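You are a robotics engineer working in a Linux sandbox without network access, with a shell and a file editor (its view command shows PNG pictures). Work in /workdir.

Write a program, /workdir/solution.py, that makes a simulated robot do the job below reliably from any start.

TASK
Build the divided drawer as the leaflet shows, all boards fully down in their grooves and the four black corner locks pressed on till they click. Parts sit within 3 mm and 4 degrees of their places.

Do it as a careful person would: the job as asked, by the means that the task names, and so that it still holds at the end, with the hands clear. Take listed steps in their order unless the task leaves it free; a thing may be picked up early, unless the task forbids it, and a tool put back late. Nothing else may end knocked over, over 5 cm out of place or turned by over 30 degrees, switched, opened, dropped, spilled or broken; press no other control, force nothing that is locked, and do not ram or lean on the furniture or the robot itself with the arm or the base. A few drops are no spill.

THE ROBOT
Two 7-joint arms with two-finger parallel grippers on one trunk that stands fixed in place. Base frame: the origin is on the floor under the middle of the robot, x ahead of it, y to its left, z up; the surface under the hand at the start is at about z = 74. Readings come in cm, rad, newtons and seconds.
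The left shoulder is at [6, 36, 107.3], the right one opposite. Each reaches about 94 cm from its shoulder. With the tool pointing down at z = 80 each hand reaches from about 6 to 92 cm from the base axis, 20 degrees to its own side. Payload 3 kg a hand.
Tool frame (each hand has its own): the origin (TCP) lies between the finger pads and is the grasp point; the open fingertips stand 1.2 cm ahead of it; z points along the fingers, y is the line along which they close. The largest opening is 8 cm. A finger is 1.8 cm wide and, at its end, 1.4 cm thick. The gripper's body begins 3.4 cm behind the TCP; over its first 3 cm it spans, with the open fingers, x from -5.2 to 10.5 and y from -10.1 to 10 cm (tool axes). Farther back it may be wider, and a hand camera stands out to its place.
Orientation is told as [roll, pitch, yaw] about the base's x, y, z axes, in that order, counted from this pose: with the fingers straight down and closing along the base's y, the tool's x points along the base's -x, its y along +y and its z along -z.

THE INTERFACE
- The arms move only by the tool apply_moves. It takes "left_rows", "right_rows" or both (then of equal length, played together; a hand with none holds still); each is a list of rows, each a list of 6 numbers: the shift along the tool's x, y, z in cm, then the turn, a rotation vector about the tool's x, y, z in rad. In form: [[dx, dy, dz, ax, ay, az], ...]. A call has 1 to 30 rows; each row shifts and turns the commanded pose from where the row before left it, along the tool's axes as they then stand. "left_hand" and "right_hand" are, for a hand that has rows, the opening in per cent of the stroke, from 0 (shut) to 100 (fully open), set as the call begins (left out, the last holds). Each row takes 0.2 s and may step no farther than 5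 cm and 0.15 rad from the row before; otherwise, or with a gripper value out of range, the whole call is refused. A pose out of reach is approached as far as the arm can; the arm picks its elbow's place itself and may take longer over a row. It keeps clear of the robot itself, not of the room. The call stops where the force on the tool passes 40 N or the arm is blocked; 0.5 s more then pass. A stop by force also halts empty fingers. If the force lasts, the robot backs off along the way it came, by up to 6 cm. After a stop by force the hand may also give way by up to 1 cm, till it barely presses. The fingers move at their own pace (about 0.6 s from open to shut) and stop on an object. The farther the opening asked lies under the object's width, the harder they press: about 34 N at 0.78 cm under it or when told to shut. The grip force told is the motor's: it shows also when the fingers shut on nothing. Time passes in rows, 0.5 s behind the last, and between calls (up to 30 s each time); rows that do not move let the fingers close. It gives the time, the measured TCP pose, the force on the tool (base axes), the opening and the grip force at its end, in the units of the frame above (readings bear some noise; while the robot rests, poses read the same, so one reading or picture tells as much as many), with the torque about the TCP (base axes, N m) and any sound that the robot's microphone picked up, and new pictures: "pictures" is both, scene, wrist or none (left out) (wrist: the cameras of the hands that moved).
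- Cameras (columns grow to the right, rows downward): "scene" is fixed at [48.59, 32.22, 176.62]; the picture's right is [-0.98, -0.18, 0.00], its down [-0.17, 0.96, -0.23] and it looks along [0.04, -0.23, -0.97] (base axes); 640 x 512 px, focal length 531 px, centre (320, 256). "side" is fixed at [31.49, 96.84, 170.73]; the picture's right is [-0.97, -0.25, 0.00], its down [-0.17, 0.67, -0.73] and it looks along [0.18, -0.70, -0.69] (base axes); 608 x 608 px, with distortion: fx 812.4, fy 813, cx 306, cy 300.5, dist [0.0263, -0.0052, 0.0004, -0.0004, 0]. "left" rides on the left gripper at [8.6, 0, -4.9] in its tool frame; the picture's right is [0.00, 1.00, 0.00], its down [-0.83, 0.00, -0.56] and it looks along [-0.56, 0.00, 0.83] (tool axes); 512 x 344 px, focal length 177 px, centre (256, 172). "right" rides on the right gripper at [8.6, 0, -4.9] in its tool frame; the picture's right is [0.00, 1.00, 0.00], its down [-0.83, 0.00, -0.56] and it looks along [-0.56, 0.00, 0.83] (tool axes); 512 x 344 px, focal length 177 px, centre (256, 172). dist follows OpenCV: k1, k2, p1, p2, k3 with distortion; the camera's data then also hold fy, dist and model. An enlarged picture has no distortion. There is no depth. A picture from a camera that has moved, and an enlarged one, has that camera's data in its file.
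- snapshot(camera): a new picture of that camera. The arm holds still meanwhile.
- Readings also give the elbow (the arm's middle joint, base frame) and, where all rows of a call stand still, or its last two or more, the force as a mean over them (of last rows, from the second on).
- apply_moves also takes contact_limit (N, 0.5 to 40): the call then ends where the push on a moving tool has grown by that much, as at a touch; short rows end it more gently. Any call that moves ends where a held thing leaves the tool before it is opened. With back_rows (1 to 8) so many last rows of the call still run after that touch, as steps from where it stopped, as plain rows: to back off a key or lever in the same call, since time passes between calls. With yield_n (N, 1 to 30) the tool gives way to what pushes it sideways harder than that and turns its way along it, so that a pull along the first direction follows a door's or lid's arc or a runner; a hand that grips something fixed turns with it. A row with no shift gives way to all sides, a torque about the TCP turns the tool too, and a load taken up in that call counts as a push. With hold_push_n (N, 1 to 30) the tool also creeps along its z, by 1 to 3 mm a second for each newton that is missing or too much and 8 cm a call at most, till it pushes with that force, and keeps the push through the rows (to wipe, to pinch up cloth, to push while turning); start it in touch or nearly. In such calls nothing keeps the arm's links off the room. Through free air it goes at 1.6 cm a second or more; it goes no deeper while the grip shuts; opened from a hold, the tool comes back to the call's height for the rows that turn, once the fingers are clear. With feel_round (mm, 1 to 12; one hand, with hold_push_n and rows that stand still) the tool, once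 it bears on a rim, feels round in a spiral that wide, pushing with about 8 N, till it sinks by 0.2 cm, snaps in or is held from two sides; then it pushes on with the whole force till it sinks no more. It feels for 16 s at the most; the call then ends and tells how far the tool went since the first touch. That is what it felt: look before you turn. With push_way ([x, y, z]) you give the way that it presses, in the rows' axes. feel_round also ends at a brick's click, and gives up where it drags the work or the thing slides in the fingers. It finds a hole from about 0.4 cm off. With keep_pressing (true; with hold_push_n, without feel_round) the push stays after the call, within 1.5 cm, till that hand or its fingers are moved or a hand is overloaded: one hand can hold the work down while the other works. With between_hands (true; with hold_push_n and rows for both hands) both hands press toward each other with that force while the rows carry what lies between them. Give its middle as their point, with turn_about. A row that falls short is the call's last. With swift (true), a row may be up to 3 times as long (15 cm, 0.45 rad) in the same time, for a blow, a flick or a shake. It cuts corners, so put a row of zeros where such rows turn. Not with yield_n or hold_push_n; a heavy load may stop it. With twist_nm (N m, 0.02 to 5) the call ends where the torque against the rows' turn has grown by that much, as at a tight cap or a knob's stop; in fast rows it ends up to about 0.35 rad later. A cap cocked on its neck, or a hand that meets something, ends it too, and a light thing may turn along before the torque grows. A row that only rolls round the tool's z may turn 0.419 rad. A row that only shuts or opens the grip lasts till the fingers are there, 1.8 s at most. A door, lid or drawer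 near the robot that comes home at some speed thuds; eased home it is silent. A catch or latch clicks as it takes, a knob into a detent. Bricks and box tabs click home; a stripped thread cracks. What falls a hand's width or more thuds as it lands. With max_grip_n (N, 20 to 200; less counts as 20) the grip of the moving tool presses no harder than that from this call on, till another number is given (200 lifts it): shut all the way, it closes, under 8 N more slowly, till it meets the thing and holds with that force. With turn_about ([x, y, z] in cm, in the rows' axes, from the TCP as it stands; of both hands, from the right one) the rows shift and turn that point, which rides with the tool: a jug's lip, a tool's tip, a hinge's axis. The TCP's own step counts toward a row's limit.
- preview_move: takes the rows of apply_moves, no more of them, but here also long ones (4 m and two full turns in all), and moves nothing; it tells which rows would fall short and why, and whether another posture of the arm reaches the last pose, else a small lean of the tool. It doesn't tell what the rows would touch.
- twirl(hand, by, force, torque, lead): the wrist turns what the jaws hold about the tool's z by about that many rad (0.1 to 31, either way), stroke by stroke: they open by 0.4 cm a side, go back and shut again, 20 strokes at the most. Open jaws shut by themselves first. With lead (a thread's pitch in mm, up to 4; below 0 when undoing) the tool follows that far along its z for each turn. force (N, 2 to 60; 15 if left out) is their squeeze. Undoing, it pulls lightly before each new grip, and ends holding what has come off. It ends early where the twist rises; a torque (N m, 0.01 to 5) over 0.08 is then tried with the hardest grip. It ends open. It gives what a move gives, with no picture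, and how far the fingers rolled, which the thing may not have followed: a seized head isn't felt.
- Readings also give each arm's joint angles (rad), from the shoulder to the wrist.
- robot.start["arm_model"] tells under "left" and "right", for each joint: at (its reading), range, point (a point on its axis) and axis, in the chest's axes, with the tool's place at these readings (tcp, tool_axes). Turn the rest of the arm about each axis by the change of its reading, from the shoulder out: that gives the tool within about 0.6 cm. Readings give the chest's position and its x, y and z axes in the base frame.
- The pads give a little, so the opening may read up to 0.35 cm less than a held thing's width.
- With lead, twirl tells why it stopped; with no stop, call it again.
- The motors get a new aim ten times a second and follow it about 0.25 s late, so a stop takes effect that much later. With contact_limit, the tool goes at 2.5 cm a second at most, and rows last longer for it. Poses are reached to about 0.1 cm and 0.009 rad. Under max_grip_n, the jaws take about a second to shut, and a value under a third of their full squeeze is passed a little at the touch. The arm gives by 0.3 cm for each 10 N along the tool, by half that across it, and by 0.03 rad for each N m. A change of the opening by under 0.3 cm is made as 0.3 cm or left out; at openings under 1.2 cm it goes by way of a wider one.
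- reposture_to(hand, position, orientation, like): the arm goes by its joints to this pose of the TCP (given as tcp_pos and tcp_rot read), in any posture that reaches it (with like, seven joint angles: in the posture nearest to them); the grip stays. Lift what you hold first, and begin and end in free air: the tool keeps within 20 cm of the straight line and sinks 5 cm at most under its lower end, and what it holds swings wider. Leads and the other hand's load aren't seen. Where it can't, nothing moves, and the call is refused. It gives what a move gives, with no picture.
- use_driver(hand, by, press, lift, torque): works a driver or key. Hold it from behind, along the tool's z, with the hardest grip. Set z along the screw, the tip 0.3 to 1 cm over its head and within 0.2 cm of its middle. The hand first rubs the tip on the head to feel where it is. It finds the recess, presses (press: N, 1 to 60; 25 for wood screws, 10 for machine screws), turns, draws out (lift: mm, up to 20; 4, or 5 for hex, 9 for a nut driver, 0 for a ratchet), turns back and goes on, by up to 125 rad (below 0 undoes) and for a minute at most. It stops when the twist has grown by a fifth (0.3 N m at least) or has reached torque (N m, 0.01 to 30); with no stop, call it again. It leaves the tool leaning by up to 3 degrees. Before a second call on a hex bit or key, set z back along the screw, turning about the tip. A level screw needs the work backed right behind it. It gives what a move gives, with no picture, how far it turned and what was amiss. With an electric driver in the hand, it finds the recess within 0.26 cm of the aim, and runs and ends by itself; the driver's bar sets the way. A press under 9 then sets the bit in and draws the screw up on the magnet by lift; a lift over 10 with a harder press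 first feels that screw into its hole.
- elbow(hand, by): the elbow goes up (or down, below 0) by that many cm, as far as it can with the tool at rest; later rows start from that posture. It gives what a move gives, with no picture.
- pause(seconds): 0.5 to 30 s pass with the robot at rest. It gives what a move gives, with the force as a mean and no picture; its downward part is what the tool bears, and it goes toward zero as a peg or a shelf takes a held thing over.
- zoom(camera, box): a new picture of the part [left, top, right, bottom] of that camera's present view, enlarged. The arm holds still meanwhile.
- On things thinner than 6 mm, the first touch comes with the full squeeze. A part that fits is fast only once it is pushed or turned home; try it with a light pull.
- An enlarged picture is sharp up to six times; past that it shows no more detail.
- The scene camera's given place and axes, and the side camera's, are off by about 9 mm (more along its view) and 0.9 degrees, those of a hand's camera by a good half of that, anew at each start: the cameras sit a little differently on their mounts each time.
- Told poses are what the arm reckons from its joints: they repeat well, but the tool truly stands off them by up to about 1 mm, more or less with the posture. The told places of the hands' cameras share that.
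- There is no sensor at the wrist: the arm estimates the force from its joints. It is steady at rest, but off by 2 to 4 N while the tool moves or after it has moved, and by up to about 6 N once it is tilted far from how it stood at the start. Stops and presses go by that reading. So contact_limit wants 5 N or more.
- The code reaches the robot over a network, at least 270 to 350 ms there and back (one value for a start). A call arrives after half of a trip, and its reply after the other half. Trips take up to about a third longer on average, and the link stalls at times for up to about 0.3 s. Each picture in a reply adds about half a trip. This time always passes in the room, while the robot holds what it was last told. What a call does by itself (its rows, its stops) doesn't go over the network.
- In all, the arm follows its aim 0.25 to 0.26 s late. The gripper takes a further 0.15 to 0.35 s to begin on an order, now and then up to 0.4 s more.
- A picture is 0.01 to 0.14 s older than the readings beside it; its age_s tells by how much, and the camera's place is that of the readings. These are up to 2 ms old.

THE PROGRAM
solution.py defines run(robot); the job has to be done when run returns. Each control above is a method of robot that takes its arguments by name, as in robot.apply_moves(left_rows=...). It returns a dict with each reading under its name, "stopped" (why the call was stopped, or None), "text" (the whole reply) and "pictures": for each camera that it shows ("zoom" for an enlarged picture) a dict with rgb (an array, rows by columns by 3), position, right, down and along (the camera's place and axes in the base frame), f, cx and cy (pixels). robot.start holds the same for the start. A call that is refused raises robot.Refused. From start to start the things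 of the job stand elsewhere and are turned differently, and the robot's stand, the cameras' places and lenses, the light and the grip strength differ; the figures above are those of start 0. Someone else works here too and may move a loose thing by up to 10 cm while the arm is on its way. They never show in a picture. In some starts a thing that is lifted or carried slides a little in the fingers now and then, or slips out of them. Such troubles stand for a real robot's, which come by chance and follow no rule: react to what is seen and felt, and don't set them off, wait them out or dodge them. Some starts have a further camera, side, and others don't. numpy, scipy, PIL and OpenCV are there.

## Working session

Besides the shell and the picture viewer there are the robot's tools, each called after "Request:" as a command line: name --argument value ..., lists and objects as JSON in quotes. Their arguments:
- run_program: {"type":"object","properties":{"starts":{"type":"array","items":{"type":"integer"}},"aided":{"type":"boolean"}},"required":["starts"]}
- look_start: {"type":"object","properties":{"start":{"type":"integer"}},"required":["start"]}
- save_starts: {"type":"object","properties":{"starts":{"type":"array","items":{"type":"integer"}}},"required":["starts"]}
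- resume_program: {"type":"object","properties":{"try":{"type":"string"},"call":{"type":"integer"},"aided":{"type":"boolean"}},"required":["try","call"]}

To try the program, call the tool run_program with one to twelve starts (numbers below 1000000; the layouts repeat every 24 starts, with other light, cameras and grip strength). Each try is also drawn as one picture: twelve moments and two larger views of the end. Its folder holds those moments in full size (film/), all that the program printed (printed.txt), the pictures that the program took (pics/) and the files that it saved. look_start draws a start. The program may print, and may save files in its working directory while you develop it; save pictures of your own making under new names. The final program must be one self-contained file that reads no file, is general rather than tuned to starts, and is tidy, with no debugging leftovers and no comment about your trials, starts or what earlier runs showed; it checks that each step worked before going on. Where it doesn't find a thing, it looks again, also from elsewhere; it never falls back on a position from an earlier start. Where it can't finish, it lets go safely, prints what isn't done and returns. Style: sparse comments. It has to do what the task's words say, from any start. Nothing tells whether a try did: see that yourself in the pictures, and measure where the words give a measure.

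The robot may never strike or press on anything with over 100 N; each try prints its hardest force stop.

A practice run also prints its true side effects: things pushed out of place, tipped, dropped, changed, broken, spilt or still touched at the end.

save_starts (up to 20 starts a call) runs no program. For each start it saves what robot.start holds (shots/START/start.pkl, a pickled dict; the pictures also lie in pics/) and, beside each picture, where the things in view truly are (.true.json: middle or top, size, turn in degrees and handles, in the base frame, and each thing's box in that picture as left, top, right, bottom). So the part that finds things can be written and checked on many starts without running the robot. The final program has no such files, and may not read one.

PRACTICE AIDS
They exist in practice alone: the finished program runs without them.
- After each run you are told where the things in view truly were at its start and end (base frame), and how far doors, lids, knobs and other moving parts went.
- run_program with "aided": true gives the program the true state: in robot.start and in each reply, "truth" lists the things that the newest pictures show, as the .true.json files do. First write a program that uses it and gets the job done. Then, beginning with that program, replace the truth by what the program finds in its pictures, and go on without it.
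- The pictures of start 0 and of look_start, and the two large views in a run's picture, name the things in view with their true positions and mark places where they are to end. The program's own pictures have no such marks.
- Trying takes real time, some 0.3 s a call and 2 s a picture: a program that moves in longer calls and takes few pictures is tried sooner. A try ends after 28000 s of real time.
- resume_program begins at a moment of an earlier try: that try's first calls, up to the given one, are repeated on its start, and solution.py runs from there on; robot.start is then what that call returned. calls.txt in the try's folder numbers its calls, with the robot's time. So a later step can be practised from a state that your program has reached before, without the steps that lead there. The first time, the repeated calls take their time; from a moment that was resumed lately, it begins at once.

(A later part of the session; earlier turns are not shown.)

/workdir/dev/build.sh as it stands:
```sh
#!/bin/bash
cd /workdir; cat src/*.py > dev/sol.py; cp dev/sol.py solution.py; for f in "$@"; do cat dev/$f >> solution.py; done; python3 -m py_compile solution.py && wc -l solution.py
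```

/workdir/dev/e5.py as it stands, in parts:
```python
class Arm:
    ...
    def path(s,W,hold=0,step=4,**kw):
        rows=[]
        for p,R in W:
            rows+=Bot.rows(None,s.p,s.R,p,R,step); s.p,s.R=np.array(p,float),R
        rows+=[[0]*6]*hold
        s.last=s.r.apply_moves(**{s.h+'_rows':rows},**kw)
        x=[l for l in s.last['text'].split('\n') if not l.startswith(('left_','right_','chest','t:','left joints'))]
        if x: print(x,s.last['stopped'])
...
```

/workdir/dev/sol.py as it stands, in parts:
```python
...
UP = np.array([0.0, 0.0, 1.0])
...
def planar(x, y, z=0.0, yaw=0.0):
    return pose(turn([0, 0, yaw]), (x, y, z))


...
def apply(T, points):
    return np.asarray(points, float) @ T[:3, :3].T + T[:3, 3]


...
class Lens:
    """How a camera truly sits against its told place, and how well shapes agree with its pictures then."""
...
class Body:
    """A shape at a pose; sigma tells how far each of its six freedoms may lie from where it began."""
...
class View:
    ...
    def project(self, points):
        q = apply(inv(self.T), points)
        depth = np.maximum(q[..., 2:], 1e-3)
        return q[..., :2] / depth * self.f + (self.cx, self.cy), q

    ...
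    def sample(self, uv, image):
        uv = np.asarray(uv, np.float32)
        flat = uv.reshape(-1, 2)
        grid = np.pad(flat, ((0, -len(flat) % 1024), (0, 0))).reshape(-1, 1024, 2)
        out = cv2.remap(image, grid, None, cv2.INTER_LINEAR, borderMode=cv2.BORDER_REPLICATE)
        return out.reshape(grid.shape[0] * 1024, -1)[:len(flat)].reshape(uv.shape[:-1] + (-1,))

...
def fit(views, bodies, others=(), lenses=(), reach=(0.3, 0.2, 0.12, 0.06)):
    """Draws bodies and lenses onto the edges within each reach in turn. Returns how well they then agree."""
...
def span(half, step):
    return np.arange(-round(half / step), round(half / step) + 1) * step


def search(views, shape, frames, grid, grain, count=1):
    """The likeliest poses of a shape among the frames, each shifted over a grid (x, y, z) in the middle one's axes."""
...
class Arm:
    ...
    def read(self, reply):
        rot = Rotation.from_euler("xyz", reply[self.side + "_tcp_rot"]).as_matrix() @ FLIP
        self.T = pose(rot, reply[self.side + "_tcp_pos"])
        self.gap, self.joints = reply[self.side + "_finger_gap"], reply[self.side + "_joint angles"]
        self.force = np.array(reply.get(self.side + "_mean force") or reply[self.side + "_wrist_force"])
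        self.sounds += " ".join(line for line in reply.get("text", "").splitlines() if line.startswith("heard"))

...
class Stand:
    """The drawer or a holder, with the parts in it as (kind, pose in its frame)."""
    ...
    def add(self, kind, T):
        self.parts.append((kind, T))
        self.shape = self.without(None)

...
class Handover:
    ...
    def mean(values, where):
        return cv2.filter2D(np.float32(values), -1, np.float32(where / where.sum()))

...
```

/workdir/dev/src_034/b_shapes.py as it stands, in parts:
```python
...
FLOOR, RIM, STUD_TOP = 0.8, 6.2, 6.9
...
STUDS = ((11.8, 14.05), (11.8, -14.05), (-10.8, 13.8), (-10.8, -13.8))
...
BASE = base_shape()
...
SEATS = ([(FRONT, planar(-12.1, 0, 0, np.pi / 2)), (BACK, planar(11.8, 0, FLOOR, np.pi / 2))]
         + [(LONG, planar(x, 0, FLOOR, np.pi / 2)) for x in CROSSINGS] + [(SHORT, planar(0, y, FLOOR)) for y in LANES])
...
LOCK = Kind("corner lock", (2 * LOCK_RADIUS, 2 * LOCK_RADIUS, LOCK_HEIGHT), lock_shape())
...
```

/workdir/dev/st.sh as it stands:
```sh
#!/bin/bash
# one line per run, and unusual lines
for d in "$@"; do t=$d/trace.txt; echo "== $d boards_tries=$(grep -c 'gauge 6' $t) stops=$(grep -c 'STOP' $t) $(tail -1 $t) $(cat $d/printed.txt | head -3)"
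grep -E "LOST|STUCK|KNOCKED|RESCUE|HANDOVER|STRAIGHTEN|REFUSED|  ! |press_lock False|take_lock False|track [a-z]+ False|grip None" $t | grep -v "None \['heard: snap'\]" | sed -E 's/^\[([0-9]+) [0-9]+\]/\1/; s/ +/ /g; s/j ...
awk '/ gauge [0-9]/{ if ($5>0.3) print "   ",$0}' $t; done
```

```bash
cd /workdir && sed -n 200,357p src/c_vision.py; cat src/e_bench.py
```

```text
        for _ in range(2):  # a blurred edge is steepest at its true place in linear light only
            best = np.clip(best + light[rows[:, None], best[:, None] + (0, 1, 2)].argmax(1) - 1, 0, len(offsets) - 1)
        a, b, c = light[rows[:, None], best[:, None] + (0, 1, 2)].T
        offset = offsets[best] + np.clip(0.25 * (a - c) / np.minimum(a - 2 * b + c, -1e-9), -0.25, 0.25)
        self.found = uv + self.normal * np.where(found, offset, 0)[:, None]

    def residuals(self):
        uv, _, q = self.place()
        pull = self.view.f / q[:, 2:] * np.c_[self.normal, -(self.normal * q[:, :2]).sum(1) / q[:, 2]]
        own = pull @ (self.view.T[:3, :3].T @ self.body.T[:3, :3])
        return (((uv - self.found) * self.normal).sum(1),
                np.c_[own, np.cross(self.points, own)], -np.c_[pull, np.cross(q, pull)])

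    def support(self, within=1.0):
        """How well each mark lies on an edge, from 0 to 1."""
        self.match(3.0)
        return self.weight * np.exp(-0.5 * (self.residuals()[0] / within) ** 2)


def mark(views, bodies, others=()):
    marks = [Marks(v, b, [o for o in [*bodies, *others] if o is not b]) for v in views for b in bodies]
    return [m for m in marks if len(m)]


def settle(marks, free):
    """Moves the free bodies and lenses so that the marks fall on the edges matched to them."""
    slot = {id(thing): slice(6 * i, 6 * i + 6) for i, thing in enumerate(free)}
    for _ in range(3):
        H, g = np.zeros((6 * len(free),) * 2), np.zeros(6 * len(free))
        for thing in free:
            s = slot[id(thing)]
            H[s, s] += np.diag(thing.sigma ** -2.0)
            g[s] += untwist(inv(thing.home) @ thing.T) / thing.sigma ** 2
        for m in marks:
            r, by_body, by_lens = m.residuals()
            J = np.zeros((len(r), len(g)))
            for thing, part in ((m.body, by_body), (m.view.lens, by_lens)):
                if id(thing) in slot:
                    J[:, slot[id(thing)]] = part
            w = m.weight / (1 + (r / (0.35 * m.reach)) ** 2) ** 2 / (0.3 + 0.05 * np.bincount(m.ids)[m.ids])
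            H += J.T @ (J * w[:, None])
            g += J.T @ (w * r)
        step = -np.linalg.solve(H, g)
        for thing in free:
            thing.T = thing.T @ twist(step[slot[id(thing)]])


def fit(views, bodies, others=(), lenses=(), reach=(0.3, 0.2, 0.12, 0.06)):
    """Draws bodies and lenses onto the edges within each reach in turn. Returns how well they then agree."""
    marks = []
    for stage, width in enumerate(reach):
        if stage % 2 == 0:
            marks = mark(views, bodies, others)
        if not marks:
            return 0.0
        for m in marks:
            m.match(float(np.clip(width * m.view.f / np.median(m.place()[2][:, 2]), 1.5, 40)))
        settle(marks, [b for b in bodies if b.sigma is not None] + list(lenses))
    return agreement(marks)


def agreement(marks):
    if not marks:
        return 0.0
    support = np.concatenate([m.support(max(0.8, m.view.f / 600)) for m in marks])
    return float(support.sum() / (len(support) + 10))


def span(half, step):
    return np.arange(-round(half / step), round(half / step) + 1) * step


def search(views, shape, frames, grid, grain, count=1):
    """The likeliest poses of a shape among the frames, each shifted over a grid (x, y, z) in the middle one's axes."""
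    points, along, _ = shape.samples()
    level = np.flatnonzero(abs(along[:, 2]) < 0.95)
    level = level[np.linspace(0, len(level) - 1, min(len(level), int(200 / grain ** 0.7))).astype(int)]
    middle = frames[len(frames) // 2]
    shifts = np.array(list(itertools.product(*grid))) @ middle[:3, :3].T
    score = np.zeros((len(frames), len(shifts)), np.float32)
    for view in views:
        back = inv(view.T)
        moves = (shifts @ back[:3, :3].T).astype(np.float32)
        field = view.nearness(max(1.5, 1.3 * grain * view.f / np.linalg.norm(view.T[:3, 3] - middle[:3, 3])))
        for k, T in enumerate(frames):
            seen = back @ T
            p, d = apply(seen, points[level]).astype(np.float32), (along[level] @ seen[:3, :3].T).astype(np.float32)
            depth = np.maximum(p[:, 2] + moves[:, 2:], 0.1)
            x, y = (p[:, 0] + moves[:, :1]) / depth, (p[:, 1] + moves[:, 1:2]) / depth
            slant = np.arctan2(x * d[:, 2] - d[:, 0], d[:, 1] - y * d[:, 2])
            bins = np.rint(slant * (SLANTS / np.pi)).astype(np.int32) % SLANTS
            u = np.clip(x * view.f + (view.cx + 0.5), 0, view.width - 1).astype(np.int32)
            v = np.clip(y * view.f + (view.cy + 0.5), 0, view.height - 1).astype(np.int32)
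            score[k] += field[bins, v, u].mean(1)
    cube = score.reshape([len(frames)] + [len(g) for g in grid])
    peaks = np.argwhere((cube >= ndimage.maximum_filter(cube, 5)).reshape(score.shape))
    peaks = peaks[np.argsort(-score[tuple(peaks.T)])[:count]]
    return [shifted(frames[k], shifts[i]) for k, i in peaks]


def turned(T, half, step):
    return [T @ planar(0, 0, 0, a) for a in span(half, step)]


def home_in(views, shape, T, others=(), within=1.5, depth=0.0):
    """Fits a shape that stands on the table near T. Returns how well it agrees, and its pose."""
    T = search(views, shape, turned(T, 0.07, 0.0175), (span(within, 0.3), span(within, 0.3), span(depth, 0.6)), 0.3)[0]
    body = Body(shape, T, [1, 1, 0.1 + depth, 0.003 + 0.01 * depth, 0.003 + 0.01 * depth, 0.05])
    return fit(views, [body], others, reach=(0.4, 0.3, 0.15, 0.08)), body.T


def locate(views, shape, T, within, angle, others=(), depth=0.0, count=4):
    """Looks for a shape on the table round T. Returns (agreement, pose) pairs, the best first."""
    grain = 0.8 if max(within) < 20 else 1.2
    rough = search(views, shape, turned(T, angle, grain / 12), (span(within[0], grain), span(within[1], grain), [0]),
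                   grain, 12 * count)
    rough = itertools.islice((guess for guess in rough if not overlaps(shape, guess, others)), count)
    return sorted((home_in(views, shape, guess, others, 2 * grain, depth) for guess in rough),
                  key=lambda found: -found[0])


def overlaps(shape, T, bodies):
    """Tells whether a shape would stand in good part where one of the bodies stands."""
    for body in bodies:
        low, high = body.shape.boxes[:, 0, :2].min(0), body.shape.boxes[:, 1, :2].max(0)
        p = apply(inv(body.T) @ T, shape.samples()[0][::20])[:, :2]
        if abs(body.T[2, 3] - TABLE) < 1 and ((p > low) & (p < high)).all(1).mean() > 0.25:
            return True
    return False


def calibrate(views, body, lens):
    """Finds how a camera sits, and the body's place with it if that is free, from views of the body."""
    for within, depth in ((3.0, 1.8), (1.5, 0.6)):
        found, marks = [home_in([view], body.shape, body.T, within=within, depth=depth) for view in views], []
        for view, (score, T) in zip(views, found):
            m = Marks(view, Body(body.shape, T))
            if len(m) and score >= 0.75 * max(f[0] for f in found):
                m.match(2.0)
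                m.body, m.reach = body, 100
                marks.append(m)
        settle(marks, [lens] + [body] * (body.sigma is not None))
    return fit(views, [body], lenses=[lens], reach=(0.5, 0.4, 0.3, 0.2, 0.12, 0.06))


def clearance(points, bodies):
    """The least distance from the points to the bodies; below zero inside one."""
    least = 5.0
    for body in bodies:
        low, high = body.shape.boxes[:, 0], body.shape.boxes[:, 1]
        p = apply(inv(body.T), points)
        p = p[((p > low.min(0) - least) & (p < high.max(0) + least)).all(1)][:, None]
        if len(p):
            out = np.maximum(low - p, p - high)
            least = min(least, (np.linalg.norm(np.maximum(out, 0), axis=2) + np.minimum(out.max(2), 0)).min())
    return least


# ---------------------------------------------------------------- the work place

class Stand:
    """The drawer or a holder, with the parts in it as (kind, pose in its frame)."""

    def __init__(self, name, bare, parts=()):
        self.name, self.bare, self.parts = name, bare, list(parts)
        self.T = self.home = self.sigma = None
        self.shape = self.without(None)

    def without(self, part):
        return sum((p[0].shape.at(p[1]) for p in self.parts if p is not part), self.bare)

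    def add(self, kind, T):
        self.parts.append((kind, T))
        self.shape = self.without(None)

    def remove(self, part):
        self.parts = [p for p in self.parts if p is not part]
        self.shape = self.without(None)

    def level(self):
        return levelled(self.T, self.T[2, 3])


def corners(body):
    boxes = body.shape.boxes
    return apply(body.T, list(itertools.product(*zip(boxes[:, 0].min(0), boxes[:, 1].max(0)))))


class Bench:
    def __init__(self, robot):
        self.robot = robot
        self.arms = [Arm(robot, "left"), Arm(robot, "right")]
        self.lens = Lens(1.0, 0.02)
        self.drawer = Stand("drawer", BASE)
        self.holders = [Stand("holder", holder_shape(*h), [(kind, planar(0, y, SHELF)) for kind, y in h[0]])
                        for h in HOLDERS]
        self.leaflets, self.fallen, self.locks, self.misses = [], [], [], []
        self.table_colour = None

    def stands(self, but=None):
        return [s for s in [self.drawer, *self.holders] if s.T is not None and s is not but]

    def things(self, but=None):
        return self.stands(but) + self.leaflets + [part for part in self.fallen + self.locks if part is not but]

    # moving about

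    def cruise(self):
        """The height over which the hands are clear of all parts."""
        return max([TABLE + STUD_TOP] + [corners(board)[:, 2].max() for board in self.fallen]) + 1.6

    def route(self, arm, start, goal, skin):
        """A way over the parts and round the leaflets, with the room that it leaves."""
        a, b = (raised(T, max(0, self.cruise() - apply(T, skin)[:, 2].min())) for T in (start, goal))
        middle = arm.between(a, b, 0.5)
        dip = max(0, self.cruise() - apply(middle, skin)[:, 2].min())
        a, b = raised(a, dip), raised(b, dip)
        inward = (arm.shoulder - middle[:3, 3]) * (1, 1, 0)
        tall = self.leaflets + [body for other in self.arms if other is not arm and other.load
                                for body in other.bodies(other.T)]

        def room(poses):
            return min(min(arm.slack(T), arm.room(T, skin, tall)) for T in poses)

        wanted, best = min(2.0, room([a, b]) - 0.2), None
        for pull, rise in ((0, 0), (6, 0), (12, 0), (18, 0), (12, 12)):
            back = pull * unit(inward) + rise * UP
            way = [a, *(shifted(arm.between(a, b, share), back) for share in (0.2, 0.8) if pull), b]
            left = room(arm.steps(way, 3.0))
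            if best is None or left > best[0]:
                best = left, way + [goal]
            if left >= wanted:
                break
        return best

    def travel(self, arm, goal, opening=None):
        for attempt in range(3):
            self.use(arm)
            way = self.route(arm, arm.T, goal, arm.skin())[1]
            stopped = arm.move(*way, opening=opening, step=3.0 if arm.load else 4.0)
            if apart(arm.T, goal, np.eye(3) * 10) < 0.8 and (attempt or arm.load or not arm.twisted()):
                return
            if stopped:
                arm.lower(-3, 1.0)
            elif arm.load and arm.twisted():
                self.straighten(arm)
        arm.shunned.append(goal)
        raise Stuck(f"the {arm.side} hand doesn't get to its place")

    def park(self, arm):
        if not arm.parked:
            way = self.route(arm, arm.T, arm.gate, arm.skin())[1]
            arm.move(raised(way[0], 3), *way[1:], arm.rest)
            arm.parked = True

    def use(self, arm):
        """Gives this arm the room to work in."""
        for other in self.arms:
            if other is not arm:
                self.park(other)
        self.wake(arm)

    def wake(self, arm):
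        if arm.parked or arm.twisted() and not arm.load:
            self.straighten(arm)

    def straighten(self, arm):
        if not arm.parked:
            arm.move(*self.route(arm, arm.T, arm.gate, arm.skin())[1])
        arm.parked = False
        arm.straighten()

    def vantages(self, arm, points, heights, tilts):
        """Tool poses from which the camera shows the points, as (cost, pose), the best first."""
        centre, found = np.mean(points, axis=0), []
        inward = (arm.shoulder - centre) * (1, 1, 0)
        for yaw, tilt, height, pull in itertools.product(np.arange(18) * np.pi / 9, tilts, heights, range(0, 41, 5)):
            eye = tool_pose((0, 0, 0), yaw, tilt) @ arm.eye.T
            ray = eye[:3, :3] @ (0, -0.3, 1)
            T = tool_pose(centre + ray * height / ray[2] - eye[:3, 3] + pull * unit(inward), yaw, tilt)
            cost = arm.strain(T) + 0.06 * pull + 8 * (1 - arm.sees(T, points))
            if cost < 9:
                found.append((cost, T))
        return sorted(found, key=lambda f: f[0])

    def first_free(self, arm, choices):
        skin = arm.skin()
        for _, T in choices:
            if apply(T, skin)[:, 2].min() > self.cruise() and arm.room(T, skin, self.leaflets) > 2.5:
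                return T
        return None

    def aside(self, arm, T, offsets):
        """The easiest free pose beside T along the tool's y, far rather than near, or T itself."""
        choices = [(arm.strain(T @ planar(0, y)) - 0.2 * abs(y), T @ planar(0, y)) for y in offsets]
        found = self.first_free(arm, sorted((c for c in choices if np.isfinite(c[0])), key=lambda c: c[0]))
        return T if found is None else found

    def viewpoint(self, arm, eye, points):
        """A pose that brings the camera as near to eye as the arm can and shows the points, or None."""
        inward, choices = (arm.shoulder - eye) * (1, 1, 0), []
        for yaw, tilt, pull in itertools.product(np.arange(18) * np.pi / 9, (0.1, 0.45), range(0, 25, 4)):
            T = tool_pose(eye + pull * unit(inward), yaw, tilt)
            T = shifted(T, T[:3, 3] - (T @ arm.eye.T)[:3, 3])
            cost = arm.strain(T) + 0.25 * pull + 8 * (1 - arm.sees(T, points)) + 0.3 * abs(arm.yaw(T) - arm.yaw(arm.T))
            if cost < 11:
                choices.append((cost, T))
        return self.first_free(arm, sorted(choices, key=lambda c: c[0]))

    def lookout(self, arm, points, height, yaw, screens=()):
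        """A pose near this yaw from which the camera shows the points past the screens, or None."""
        choices = [(cost + 0.2 * abs(arm.yaw(T) - yaw), T)
                   for cost, T in self.vantages(arm, points, [height], (0.1, 0.45))
                   if not hidden(points, (T @ arm.eye.T)[:3, 3], screens).any()]
        return self.first_free(arm, sorted(choices, key=lambda f: f[0]))

    def overlook(self, arm, points, height=40):
        """A picture of the points from well above, or None if this hand can't get one."""
        T = self.lookout(arm, points, height, arm.yaw(arm.T))
        if T is None:
            return None
        self.travel(arm, T)
        return arm.look()

    def nearest_arms(self, point):
        return sorted(self.arms, key=lambda arm: np.linalg.norm(arm.shoulder - point))

    def clear_scene(self):
        for arm in self.arms:
            self.park(arm)
        return snapshot(self.robot, "scene", self.lens)

    # finding the parts

    def ready(self, arm):
        """Learns how a hand's camera sits, by looking at the drawer from several sides."""
        self.use(arm)
        if arm.lens.quality:
            return []
        for _ in range(2):
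            views, points = [], corners(self.drawer)
            for k, quarter in enumerate((0, 1, -1, -2) if arm.sign < 0 else (-1, -2, 0, 1)):
                choices = self.vantages(arm, points, ((30,), (22,))[k % 2], ((0.0, 0.2), (0.35,))[k // 2])
                offs = [abs(arm.roll(T)[1] - (quarter + 0.5) * 1.4) for _, T in choices]
                T = self.first_free(arm, [choice for choice, off in zip(choices, offs) if off < 0.6])
                if T is not None:
                    self.travel(arm, T)
                    views.append(arm.look())
            if len(views) < 2:
                raise Trouble(f"the {arm.side} hand can't look at the drawer")
            arm.lens.T = np.eye(4)
            found = [f for view in views
                     for f in locate([view], self.drawer.shape, self.drawer.T, (11, 11), 0.3, depth=1.2, count=2)]
            guesses = [levelled(max(found, key=lambda f: f[0])[1], TABLE)]
            if not self.drawer.parts:
                guesses.append(guesses[0] @ planar(2.4, 0, 0, np.pi))
            results = []
            for guess in guesses:
                arm.lens.T, body = np.eye(4), Body(self.drawer.shape, guess, [3, 3, 0.1, 0.002, 0.002, 0.1])
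                results.append((calibrate(views, body, arm.lens), arm.lens.T, body.T))
            quality, arm.lens.T, T = max(results, key=lambda r: r[0])
            singly = [home_in([view], self.drawer.shape, T)[0] for view in views]
            if quality > 0.4 and quality > 0.9 * np.mean(singly):
                arm.lens.quality, self.drawer.T = quality, T
                return views
            arm.lens.T = np.eye(4)
            self.find(self.drawer)
        raise Trouble(f"the {arm.side} camera doesn't show the drawer clearly")

    def wide_views(self):
        """Pictures of the whole table, first by the fixed camera, then by the hands."""
        yield self.clear_scene()
        for arm in self.arms:
            for x, y in ((58, 10), (55, 45)):
                view = self.overlook(arm, np.array([[x, arm.sign * y, TABLE]]), 48)
                if view is not None:
                    yield view

    def find(self, stand, views=()):
        """Looks for a stand all over the table."""
        others, best = self.stands(stand), (0.45, None)
        for seen in itertools.chain([views] if views else [], ([view] for view in self.wide_views())):
            rough = not all(view.lens.quality for view in seen)
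            for view in seen[:3]:
                found = locate([view], stand.shape, planar(62, 0, TABLE), (38, 78), np.pi, others, 3.0 * rough, 6)
                if not rough:
                    found = [home_in(seen, stand.shape, T @ planar(0, 0, 0, a), others) for _, T in found[:2]
                             for a in (0, np.pi)]
                best = max([best, *found], key=lambda f: f[0])
                if best[1] is not None and best[0] > 0.88 * np.mean([v.lens.quality or 0.5 for v in seen]):
                    stand.T = levelled(best[1], TABLE)
                    return
        if best[1] is None:
            raise Trouble(f"the {stand.name} isn't to be seen")
        stand.T = levelled(best[1], TABLE)

    def find_leaflets(self, views):
        """Finds the stands with white sheets that face the robot."""
        self.leaflets, others = [], self.stands()
        guesses = [T for view in views for _, T in locate([view], LEAFLET, planar(80, 0, TABLE), (40, 80), 1.3, others)]
        for score, T in sorted((home_in(views, LEAFLET, T, others) for T in guesses), key=lambda f: -f[0]):
            sheet = apply(T, [(-9.6 + 0.578 * z, y, z + 0.7) for z in range(2, 25, 3) for y in range(-19, 20, 3)])
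            colours = np.concatenate([v.sample(v.project(sheet[v.shows(sheet)])[0], v.rgb) / self.table(v)
                                      for v in views if v.shows(sheet).any()] or [np.zeros((1, 3))])
            room = min(clearance(apply(other.T, other.shape.skin()), [Body(LEAFLET, T)])
                       for other in others + self.leaflets)
            new = all(apart(T, other.T, (0, 0, 0)) > 15 for other in self.leaflets)
            if score > 0.35 and (colours.min(1) > 1.1).mean() > 0.35 and room > -0.3 and new:
                self.leaflets.append(Body(LEAFLET, T))

    def table(self, view):
        """The table's colour in a picture, taken round the drawer."""
        spots = apply(self.drawer.T, [(x, y, 0) for x in (-20, -18, -16, 15.5, 17) for y in range(-36, 30, 3)])
        spots = spots[view.shows(spots)]
        spots = spots[~hidden(spots, view.T[:3, 3], self.things() + view.blockers)]
        if len(spots) > 10:
            self.table_colour = np.median(view.sample(view.project(spots)[0], view.rgb), axis=0) + 1.0
        return np.full(3, 140.0) if self.table_colour is None else self.table_colour

    def survey(self):
        for arm in self.arms:
            arm.move(shifted(arm.T, (-8, 0, max(0, TABLE + 38 - arm.T[2, 3]))))
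        scene = self.clear_scene()
        self.find(self.drawer, [scene])
        self.find_leaflets([scene])
        views = self.ready(self.nearest_arms(self.drawer.T[:3, 3])[0])
        self.drawer.home = self.drawer.level()
        quality = calibrate([scene], Body(BASE, self.drawer.T), self.lens)
        if quality > 0.35:
            self.lens.quality = quality
            views.insert(0, scene)
        for holder in self.holders:
            self.find(holder, views)
        fit([scene], [Body(s.shape, s.T) for s in self.stands()], lenses=[self.lens], reach=(0.6, 0.4, 0.3, 0.2))
        self.find_leaflets(views)

    def track(self, arm, stand, views):
        """Updates a stand's place from a hand's pictures, or looks for it anew. Tells whether it was where known."""
        others, known = self.stands(stand), stand.T
        score, T = home_in(views, stand.shape, known, others, within=0.6)
        if score < 0.9 * arm.lens.quality:
            for _, guess in locate(views[:1], stand.shape, known, (11, 11), 0.5, others, count=3)[:2]:
                other = home_in(views, stand.shape, guess, others, within=0.6)
                if other[0] > score + 0.04:
                    score, T = other
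        if score > 0.6 * arm.lens.quality and apart(T, known, [(10, 0, 0), (-10, 0, 0)]) < 1.0:
            stand.T = T
            return True
        view = self.overlook(arm, corners(stand), 34)
        found = locate([view], stand.shape, known, (14, 14), 0.8, others) if view else []
        if found and found[0][0] > 0.8 * arm.lens.quality:
            stand.T = found[0][1]
        else:
            self.find(stand)
        if apart(stand.T, known, (0, 0, 0)) > 1.5:
            stand.home = stand.level()
        return False
```

View /workdir/runs/035_start203/film.png

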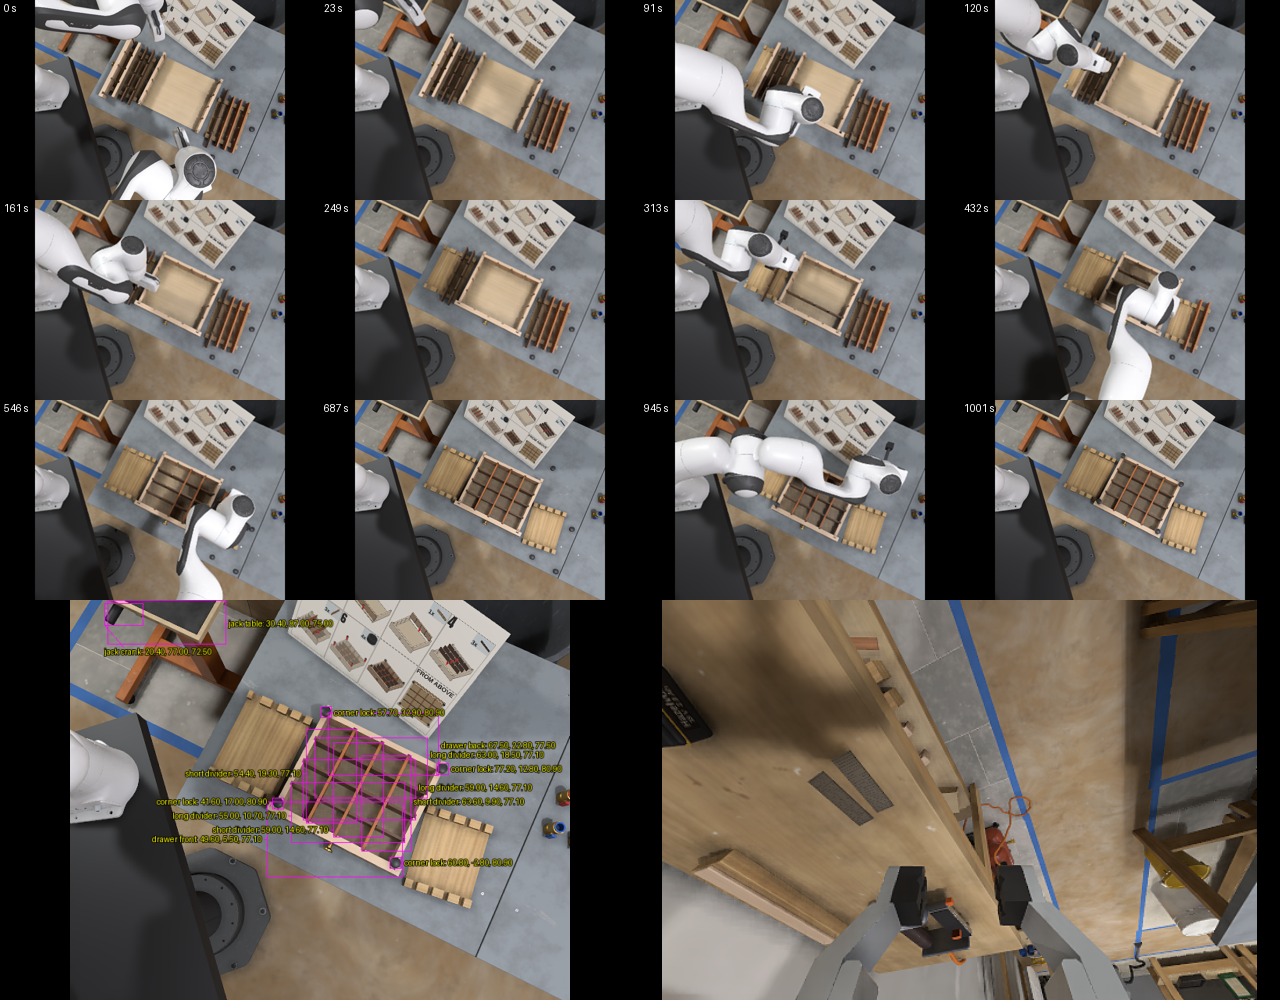

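```bash
cd /workdir && grep -n "LOCK\b\|LOCK_RADIUS\|def lock_shape\|def cylinder\|def disc" src/b_shapes.py; sed -n '/def lock_shape/,/^$/p' src/b_shapes.py; grep -n -A12 "def look_closely" src/d_arm.py; cat > dev/t_202.py <<'EOF'
import sys, json, glob, numpy as np, cv2
sys.path.insert(0, 'dev'); from sol import *
def V(d, n):
    f = sorted(glob.glob(f'{d}/pics/{n:03d}_*.png'))[0]; p = json.load(open(f[:-4] + '.json')); p['rgb'] = cv2.imread(f)[..., ::-1].copy(); return View(p, Lens(.5, .01))
d = 'runs/035_start202'
drawer = Stand('drawer', BASE); [drawer.add(k, T) for k, T in SEATS]; drawer.add(LOCK, planar(*STUDS[0], RIM))
for a, b in ((364, 365), (374, 375), (574, 575), (393, 394)):
    views = [V(d, a), V(d, b)]; place = np.array([67.0, -19.2, 74]) if a != 393 else np.array([37.7, -31.9, 74])
    view = views[-1]
    T = search([view], LOCK.shape, [planar(*place)], (span(1.2, 0.15), span(1.2, 0.15), [0]), 0.15)[0]
    lock = Body(LOCK.shape, T, [0.5, 0.5, 0.02, 0.002, 0.002, 0.002])
    score = fit(views, [lock], [], reach=(0.3, 0.2, 0.15, 0.1))
    circle = np.array([(np.cos(a), np.sin(a), 0) for a in np.arange(24) * np.pi / 12])
    ins, out = (view.sample(view.project(apply(lock.T, circle * r + 0.65 * UP))[0], view.rgb) + 1.0 for r in (0.8, 2.2))
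    print(a, 'score', round(score, 2), lock.T[:3, 3].round(2), 'inside', np.percentile(ins, 40, axis=0), 'outside', np.sort(out.mean(1)).round().astype(int))
EOF
python3 dev/t_202.py
```

```text
77:LOCK_RADIUS, LOCK_HEIGHT = 1.1, 1.25
155:def lock_shape():
156:    ring = [(LOCK_RADIUS * np.cos(a), LOCK_RADIUS * np.sin(a)) for a in np.arange(16) * np.pi / 8]
175:LOCK = Kind("corner lock", (2 * LOCK_RADIUS, 2 * LOCK_RADIUS, LOCK_HEIGHT), lock_shape())
def lock_shape():
    ring = [(LOCK_RADIUS * np.cos(a), LOCK_RADIUS * np.sin(a)) for a in np.arange(16) * np.pi / 8]
    return Shape(outline(ring, LOCK_HEIGHT) + outline(ring, 0.16),
                 [[(-x * 0.97, -y * 0.97, 0), (x * 0.97, y * 0.97, LOCK_HEIGHT)] for x, y in ring[1:4]])

166:    def look_closely(self, points, most):
167-        view = self.look()
168-        points = points[view.shows(points, -20)]
169-        return [view, zoom(self.robot, view, points, most)] if len(points) else [view]
170-
171-
172-def from_tool(view):
173-    """A hand's picture, placed in the frame of its tool."""
174-    own, moved = view.blockers[0], copy.copy(view)
175-    moved.told, moved.blockers = inv(own.T) @ view.told, [Body(own.shape, np.eye(4))]
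176-    return moved
177-
178-
364 score 0.32 [ 66.86 -19.48  73.99] inside [22.  20.  18.8] outside [ 41  43  46  47  48  49  51  51  52  52  52  52  52  55  55 109 121 123
 131 134 137 137 138 138]
374 score 0.26 [ 66.89 -19.47  74.  ] inside [26.4 25.2 26.6] outside [ 36  45  46  46  46  49  49  50  50  50  50  51  52  54  57 110 115 122
 127 133 133 135 135 136]
574 score 0.32 [ 66.69 -18.67  74.  ] inside [31.  29.  27.2] outside [55 55 57 57 57 59 59 60 60 61 63 64 69 69 73 73 84 85 86 88 89 91 91 93]
393 score 0.35 [ 37.66 -31.8   74.  ] inside [51.  51.2 55. ] outside [ 60  69  72  80  97  98  98  98  98  98  99  99 100 100 100 101 101 101
 103 105 105 134 142 153]
```

```bash
cd /workdir && grep -n -i "lock" dev/hook.py | cut -c1-220; grep -h "fit_lock" runs/03[23]_*/trace.txt | head -5; dev/build.sh hook.py
```

```text
84:    _p('fit_lock', np.array(place), round(r[0], 2), _xy(r[1].T)); _save('lock', views, [r[1]])
85:_wrap(_G, 'fit_lock', _fl)
87:_wrap(_G, 'easiest_fetch', lambda r, p, *a: _p('PLAN lock', *((r.arm.side, _xy(r.lock.T), 'grasp', _xy(r.grasp), 'tilt', round(float(np.arcsin(r.grasp[2, 0])), 2), 'stud', r.stud, _xy(r.put), 'slack', round(r.arm.slac
88:_wrap(_G, 'easiest_sweep', lambda r, p, b, pics: _p('RESCUE sweep', [_xy(l.T) for l in b.locks], *((r.arm.side, _hd(r.hold), _xy(r.put), r.stroke.round(1), round(r.cost, 1)) if r else ['NONE'])))
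89:_wrap(_G, 'take_lock', lambda r, p, b, arm, *a: _p('take_lock', r, arm.gap))
90:_wrap(_G, 'press_lock', lambda r, p, b, arm, *a: _p('press_lock', r))
92:    vs = [from_tool(v) for v in views]; _p('gauge_lock', untwist(inv(load.T) @ r)[:3], round(agreement(mark(vs, [Body(LOCK.shape, r)])), 2))
93:    if r is not load.T: _save('gaugelock', vs, [Body(LOCK.shape, r)])
94:_wrap(_G, 'gauge_lock', _gl)
108:    _FP.append(dict(views=[(v.rgb, v.f, v.cx, v.cy, v.T, [(b.shape.boxes, b.T) for b in v.blockers]) for v in views], kind=kind.name, known=[(b.shape.edges, b.shape.boxes, b.T) for b in known],
[184 56] fit_lock [ 71.    -44.266  74.   ] 0.63 (71.13,-44.23,74.00,0.00)
[185 56] fit_lock [ 34.5   -32.016  74.   ] 0.61 (34.59,-31.98,74.00,0.00)
[186 57] fit_lock [ 36.25  -66.766  74.   ] 0.59 (36.32,-66.68,74.00,0.00)
[187 57] fit_lock [ 33.25  -55.266  74.   ] 0.6 (32.97,-55.23,74.00,0.00)
[192 71] fit_lock [ 36.323 -66.675  74.001] 0.53 (36.37,-66.71,74.02,0.00)
2509 solution.py
```

Request:
run_program --starts '[202,203,204]' --aided true

```text
start 202: the program ran to its end; ended at 740 s after 308 calls; force stops 0; side effects: none; picture: runs/036_start202/film.png
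truly, at the start (base frame, cm): drawer front middle [53.9, 30.2, 77.6], turned -178.0 degrees; drawer back middle [54.1, 24.6, 77.2], turned -178.0 degrees; long divider middle [54.3, 20.9, 76.8], turned 2.0 degrees; long divider middle [54.4, 17.5, 76.8], turned 2.0 degrees; long divider middle [54.0, -24.1, 76.8], turned -2.0 degrees; short divider middle [53.9, -27.6, 76.8], turned -2.0 degrees; short divider middle [53.8, -31.1, 76.8], turned -2.0 degrees; short divider middle [53.6, -34.6, 76.8], turned -2.0 degrees; corner lock middle [41.0, -20.1, 74.6], turned -139.0 degrees; corner lock middle [37.7, -31.9, 74.6], turned -121.0 degrees; corner lock middle [73.6, -35.6, 74.6], turned 41.0 degrees; corner lock middle [67.0, -19.2, 74.6], turned -87.0 degrees; narrow board holder middle [53.8, -29.4, 74.9], turned -92.0 degrees; wide board holder middle [54.2, 23.4, 74.9], turned -88.0 degrees; drawer base middle [58.2, -1.4, 77.4], turned -90.0 degrees; blue valve middle [68.0, -43.5, 76.7], turned -90.0 degrees
truly, at the end (base frame, cm): drawer front middle [44.5, -1.8, 77.1], turned -90.0 degrees; drawer back middle [69.4, -1.6, 77.5], turned -90.0 degrees; long divider middle [57.6, -1.7, 77.1], turned -90.0 degrees; long divider middle [52.0, -1.7, 77.1], turned -90.0 degrees; long divider middle [63.2, -1.7, 77.1], turned -90.0 degrees; short divider middle [57.6, -8.3, 77.1], turned 0.0 degrees; short divider middle [57.6, -1.7, 77.1], turned 0.0 degrees; short divider middle [57.6, 4.9, 77.1], turned 0.0 degrees; corner lock middle [46.7, 12.1, 80.9], turned 131.0 degrees; corner lock middle [69.3, 12.4, 80.9], turned 35.0 degrees; corner lock middle [69.4, -15.6, 80.9], turned -9.0 degrees; corner lock middle [46.8, -15.5, 80.9], turned 169.0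 degrees
truly, parts that move: jack crank turns from 0 (shut) to 5400 (open) degrees: -0 at the start, -0 to -0 on the way, -0 at the end

start 203: the program ran to its end; ended at 784 s after 339 calls; force stops 0; side effects: none; picture: runs/036_start203/film.png
truly, at the start (base frame, cm): drawer front middle [36.6, 36.4, 77.6], turned -134.0 degrees; drawer back middle [40.7, 32.5, 77.2], turned -134.0 degrees; long divider middle [43.4, 30.0, 76.8], turned 46.0 degrees; long divider middle [45.8, 27.6, 76.8], turned 46.0 degrees; long divider middle [71.4, -0.4, 76.8], turned 49.0 degrees; short divider middle [74.0, -2.7, 76.8], turned 49.0 degrees; short divider middle [76.7, -5.0, 76.8], turned 49.0 degrees; short divider middle [79.3, -7.3, 76.8], turned 49.0 degrees; corner lock middle [64.0, -15.5, 74.6], turned -151.0 degrees; corner lock middle [87.0, 18.9, 74.6], turned -2.0 degrees; corner lock middle [84.8, -9.8, 74.6], turned -45.0 degrees; corner lock middle [71.4, -24.3, 74.6], turned 140.0 degrees; drawer leaflet middle [75.4, 44.0, 87.3], turned -58.0 degrees; wide board holder middle [41.6, 31.7, 74.9], turned -44.0 degrees; narrow board holder middle [75.4, -3.9, 74.9], turned -41.0 degrees; drawer base middle [59.9, 15.5, 77.4], turned -45.0 degrees
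truly, at the end (base frame, cm): drawer front middle [50.1, 5.7, 77.1], turned -45.0 degrees; drawer back middle [67.9, 23.4, 77.5], turned -45.0 degrees; long divider middle [59.5, 15.0, 77.1], turned 135.0 degrees; long divider middle [55.5, 11.1, 77.1], turned -45.0 degrees; long divider middle [63.5, 19.0, 77.1], turned 135.0 degrees; short divider middle [64.2, 10.3, 77.1], turned 45.0 degrees; short divider middle [59.5, 15.1, 77.1], turned 45.0 degrees; short divider middle [54.8, 19.7, 77.1], turned 45.0 degrees; corner lock middle [77.7, 13.4, 80.9], turned -132.0 degrees; corner lock middle [61.6, -2.4, 80.9], turned -8.0 degrees; corner lock middle [42.1, 17.2, 80.9], turned -87.0 degrees; corner lock middle [58.0, 33.3, 80.9], turned -149.0 degrees; jack crank middle [20.4, 77.0, 72.5], turned to -0.0 degrees (shut 0.0, open 5400.0); jack table middle [30.4, 87.0, 75.0], slid to -0.0 (shut 0.0, open 30.0)
truly, parts that move: jack crank turns from 0 (shut) to 5400 (open) degrees: -0 at the start, -0 to -0 on the way, -0 at the end; jack table slides from 0 (shut) to 300 (open) mm: -0 at the start, -0 to -0 on the way, -0 at the end

start 204: the program ran to its end; ended at 808 s after 314 calls; force stops 0; side effects: none; picture: runs/036_start204/film.png
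truly, at the start (base frame, cm): drawer front middle [73.2, 35.9, 77.6], turned 178.0 degrees; drawer back middle [73.0, 30.2, 77.2], turned 178.0 degrees; long divider middle [72.9, 26.5, 76.8], turned -2.0 degrees; long divider middle [72.8, 23.1, 76.8], turned -2.0 degrees; long divider middle [69.3, -18.5, 76.8], turned 6.0 degrees; short divider middle [69.7, -22.0, 76.8], turned 6.0 degrees; short divider middle [70.1, -25.5, 76.8], turned 6.0 degrees; short divider middle [70.5, -29.0, 76.8], turned 6.0 degrees; corner lock middle [56.7, -4.2, 74.6], turned -129.0 degrees; corner lock middle [54.2, -24.6, 74.6], turned -76.0 degrees; corner lock middle [55.1, -10.5, 74.6], turned -130.0 degrees; corner lock middle [87.6, -28.9, 74.6], turned 125.0 degrees; narrow board holder middle [69.9, -23.8, 74.9], turned -84.0 degrees; wide board holder middle [73.0, 29.0, 74.9], turned -92.0 degrees; drawer base middle [73.3, 3.6, 77.4], turned -90.0 degrees; blue valve middle [83.0, -38.5, 76.7], turned -90.0 degrees
truly, at the end (base frame, cm): drawer front middle [59.2, 3.6, 77.1], turned -90.0 degrees; drawer back middle [84.1, 3.7, 77.5], turned -90.0 degrees; long divider middle [72.3, 3.6, 77.1], turned -90.0 degrees; long divider middle [66.6, 3.6, 77.1], turned -90.0 degrees; long divider middle [77.9, 3.6, 77.1], turned -90.0 degrees; short divider middle [72.3, -3.0, 77.1], turned 0.0 degrees; short divider middle [72.3, 3.6, 77.1], turned 0.0 degrees; short divider middle [72.3, 10.3, 77.1], turned 0.0 degrees; corner lock middle [84.1, 17.6, 80.9], turned -145.0 degrees; corner lock middle [84.0, -10.4, 80.9], turned 122.0 degrees; corner lock middle [61.4, -10.2, 80.9], turned -165.0 degrees; corner lock middle [61.5, 17.4, 80.9], turned 113.0 degrees
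```

```bash
cd /workdir && dev/st.sh runs/036_*; grep -E "ready|fit_lock|take_lock|PLAN lock" runs/036_start202/trace.txt | cut -c1-130; cat > dev/lockscores.py <<'EOF'
import glob, re, sys, numpy as np
rows = []
for t in sorted(glob.glob('runs/03[0-9]_*/trace.txt')):
    L = open(t).read().splitlines(); q = {}; side = None; last = None
    for l in L:
        m = re.search(r'ready (\w+) \d+ ([\d.]+)', l)
        if m: q[m[1]] = float(m[2])
        m = re.search(r'PLAN lock (\w+) \(', l)
        if m: side, last = m[1], None
        m = re.search(r'fit_lock \[.*\] (-?[\d.]+) ', l)
        if m: last = float(m[1])
        m = re.search(r'take_lock (\w+)', l)
        if m and last is not None: rows.append((round(last / q[side], 2), last, m[1], t.split('/')[1]))
rows.sort(); print(len(rows), np.percentile([r[0] for r in rows], [5, 10, 25, 50, 75, 95])); print(*rows[:16], sep='\n')
EOF
python3 dev/lockscores.py
```

```text
== runs/036_start202 boards_tries=1 stops=13 [308 131] END 
    [48 35] gauge 2 0.55 [-0.148 -0.037  0.109  0.002  0.032  0.001] 0.79
== runs/036_start203 boards_tries=1 stops=15 [339 109] END 
49 LOST front (50.68,5.90,74.03,137.33) build g
240 take_lock False 3.8
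== runs/036_start204 boards_tries=1 stops=12 [314 141] END 
37 LOST front (60.15,3.28,73.98,92.77) build g
237 ! apply_moves stopped in row 8 (right hand): the force on the tool changed by as much as was asked; the commanded pose now lies on the row's line, as far along as the
    [172 62] gauge 2 1.38 [-0.348  0.039  0.26   0.     0.084 -0.003] 0.45
[16 11] ready right 4 0.74 [-0.081  0.078  1.298 -0.004  0.011 -0.01 ] (57.49,-1.44,74.07,0.20)
[28 33] ready left 4 0.75 [-0.816  0.189 -0.231  0.007  0.001  0.008] (57.59,-1.40,74.00,0.03)
[208 64] fit_lock [ 66.746 -19.208  74.   ] 0.62 (67.05,-19.24,74.00,0.00)
[209 64] fit_lock [ 40.996 -20.458  74.   ] 0.63 (41.00,-20.19,74.00,0.00)
[210 64] fit_lock [ 73.496 -35.708  74.   ] 0.62 (73.71,-35.67,74.00,0.00)
[211 65] fit_lock [50.996 53.292 74.   ] 0.28 (50.55,52.65,74.00,-0.00)
[212 65] fit_lock [43.996 14.292 74.   ] 0.25 (44.20,13.99,74.00,0.00)
[213 65] fit_lock [43.996  0.292 74.   ] 0.0 (44.25,-0.82,74.00,-0.00)
[214 65] fit_lock [44.246 -2.958 74.   ] 0.04 (43.87,-2.06,74.00,-0.00)
[215 65] fit_lock [44.246  8.542 74.   ] 0.0 (43.42,9.45,74.00,-0.00)
[216 65] fit_lock [ 44.246 -12.208  74.   ] 0.0 (43.50,-13.21,74.00,-0.00)
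[217 66] fit_lock [ 44.246 -23.708  74.   ] 0.0 (45.35,-24.32,74.00,0.00)
[218 66] fit_lock [106.746 -33.958  74.   ] 0.2 (106.45,-33.45,74.00,0.00)
[219 66] fit_lock [ 38.246 -32.208  74.   ] 0.64 (37.75,-32.04,74.00,0.00)
[219 85] PLAN lock right (73.71,-35.67,74.00,0.00) grasp (73.80,-35.54,75.53,-126.00) tilt 0.2 stud (11.8, -14.05) (69.52,-15.67,8
[224 85] fit_lock [ 73.711 -35.666  74.001] 0.63 (73.50,-35.69,74.03,0.00)
[228 85] take_lock True 2.07
[241 102] PLAN lock right (37.75,-32.04,74.00,0.00) grasp (38.06,-32.01,75.61,-174.00) tilt 0.35 stud (11.8, 14.05) (68.92,12.43,8
[244 103] fit_lock [ 37.748 -32.042  74.   ] 0.52 (37.61,-31.87,74.03,0.00)
[249 103] take_lock True 2.1
[262 120] PLAN lock right (67.05,-19.24,74.00,0.00) grasp (67.09,-19.55,75.61,96.00) tilt 0.35 stud (-10.8, -13.8) (46.64,-15.68,8
[266 121] fit_lock [ 67.053 -19.241  74.001] 0.38 (66.98,-19.24,74.02,0.00)
[270 121] take_lock True 2.1
[285 130] PLAN lock right (41.00,-20.19,74.00,0.00) grasp (41.00,-20.19,75.37,-0.00) tilt 0.0 stud (-10.8, 13.8) (46.49,11.93,81.5
[288 131] fit_lock [ 41.003 -20.191  74.001] 0.64 (41.02,-20.13,74.02,0.00)
[292 131] take_lock True 2.1
95 [0.67  0.7   0.73  0.79  0.87  0.963]
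(0.51, 0.38, 'True', '036_start202')
(0.61, 0.43, 'True', '033_start123')
(0.63, 0.48, 'True', '030_start82')
(0.66, 0.48, 'True', '031_start107')
(0.67, 0.47, 'True', '032_start92')
(0.67, 0.47, 'True', '033_start123')
(0.68, 0.48, 'True', '032_start91')
(0.69, 0.5, 'True', '036_start203')
(0.7, 0.47, 'True', '031_start104')
(0.7, 0.5, 'True', '032_start94')
(0.7, 0.5, 'True', '032_start94')
(0.7, 0.52, 'True', '036_start202')
(0.71, 0.53, 'True', '033_start121')
(0.71, 0.53, 'True', '036_start203')
(0.71, 0.53, 'True', '036_start203')
(0.72, 0.48, 'True', '031_start104')
```

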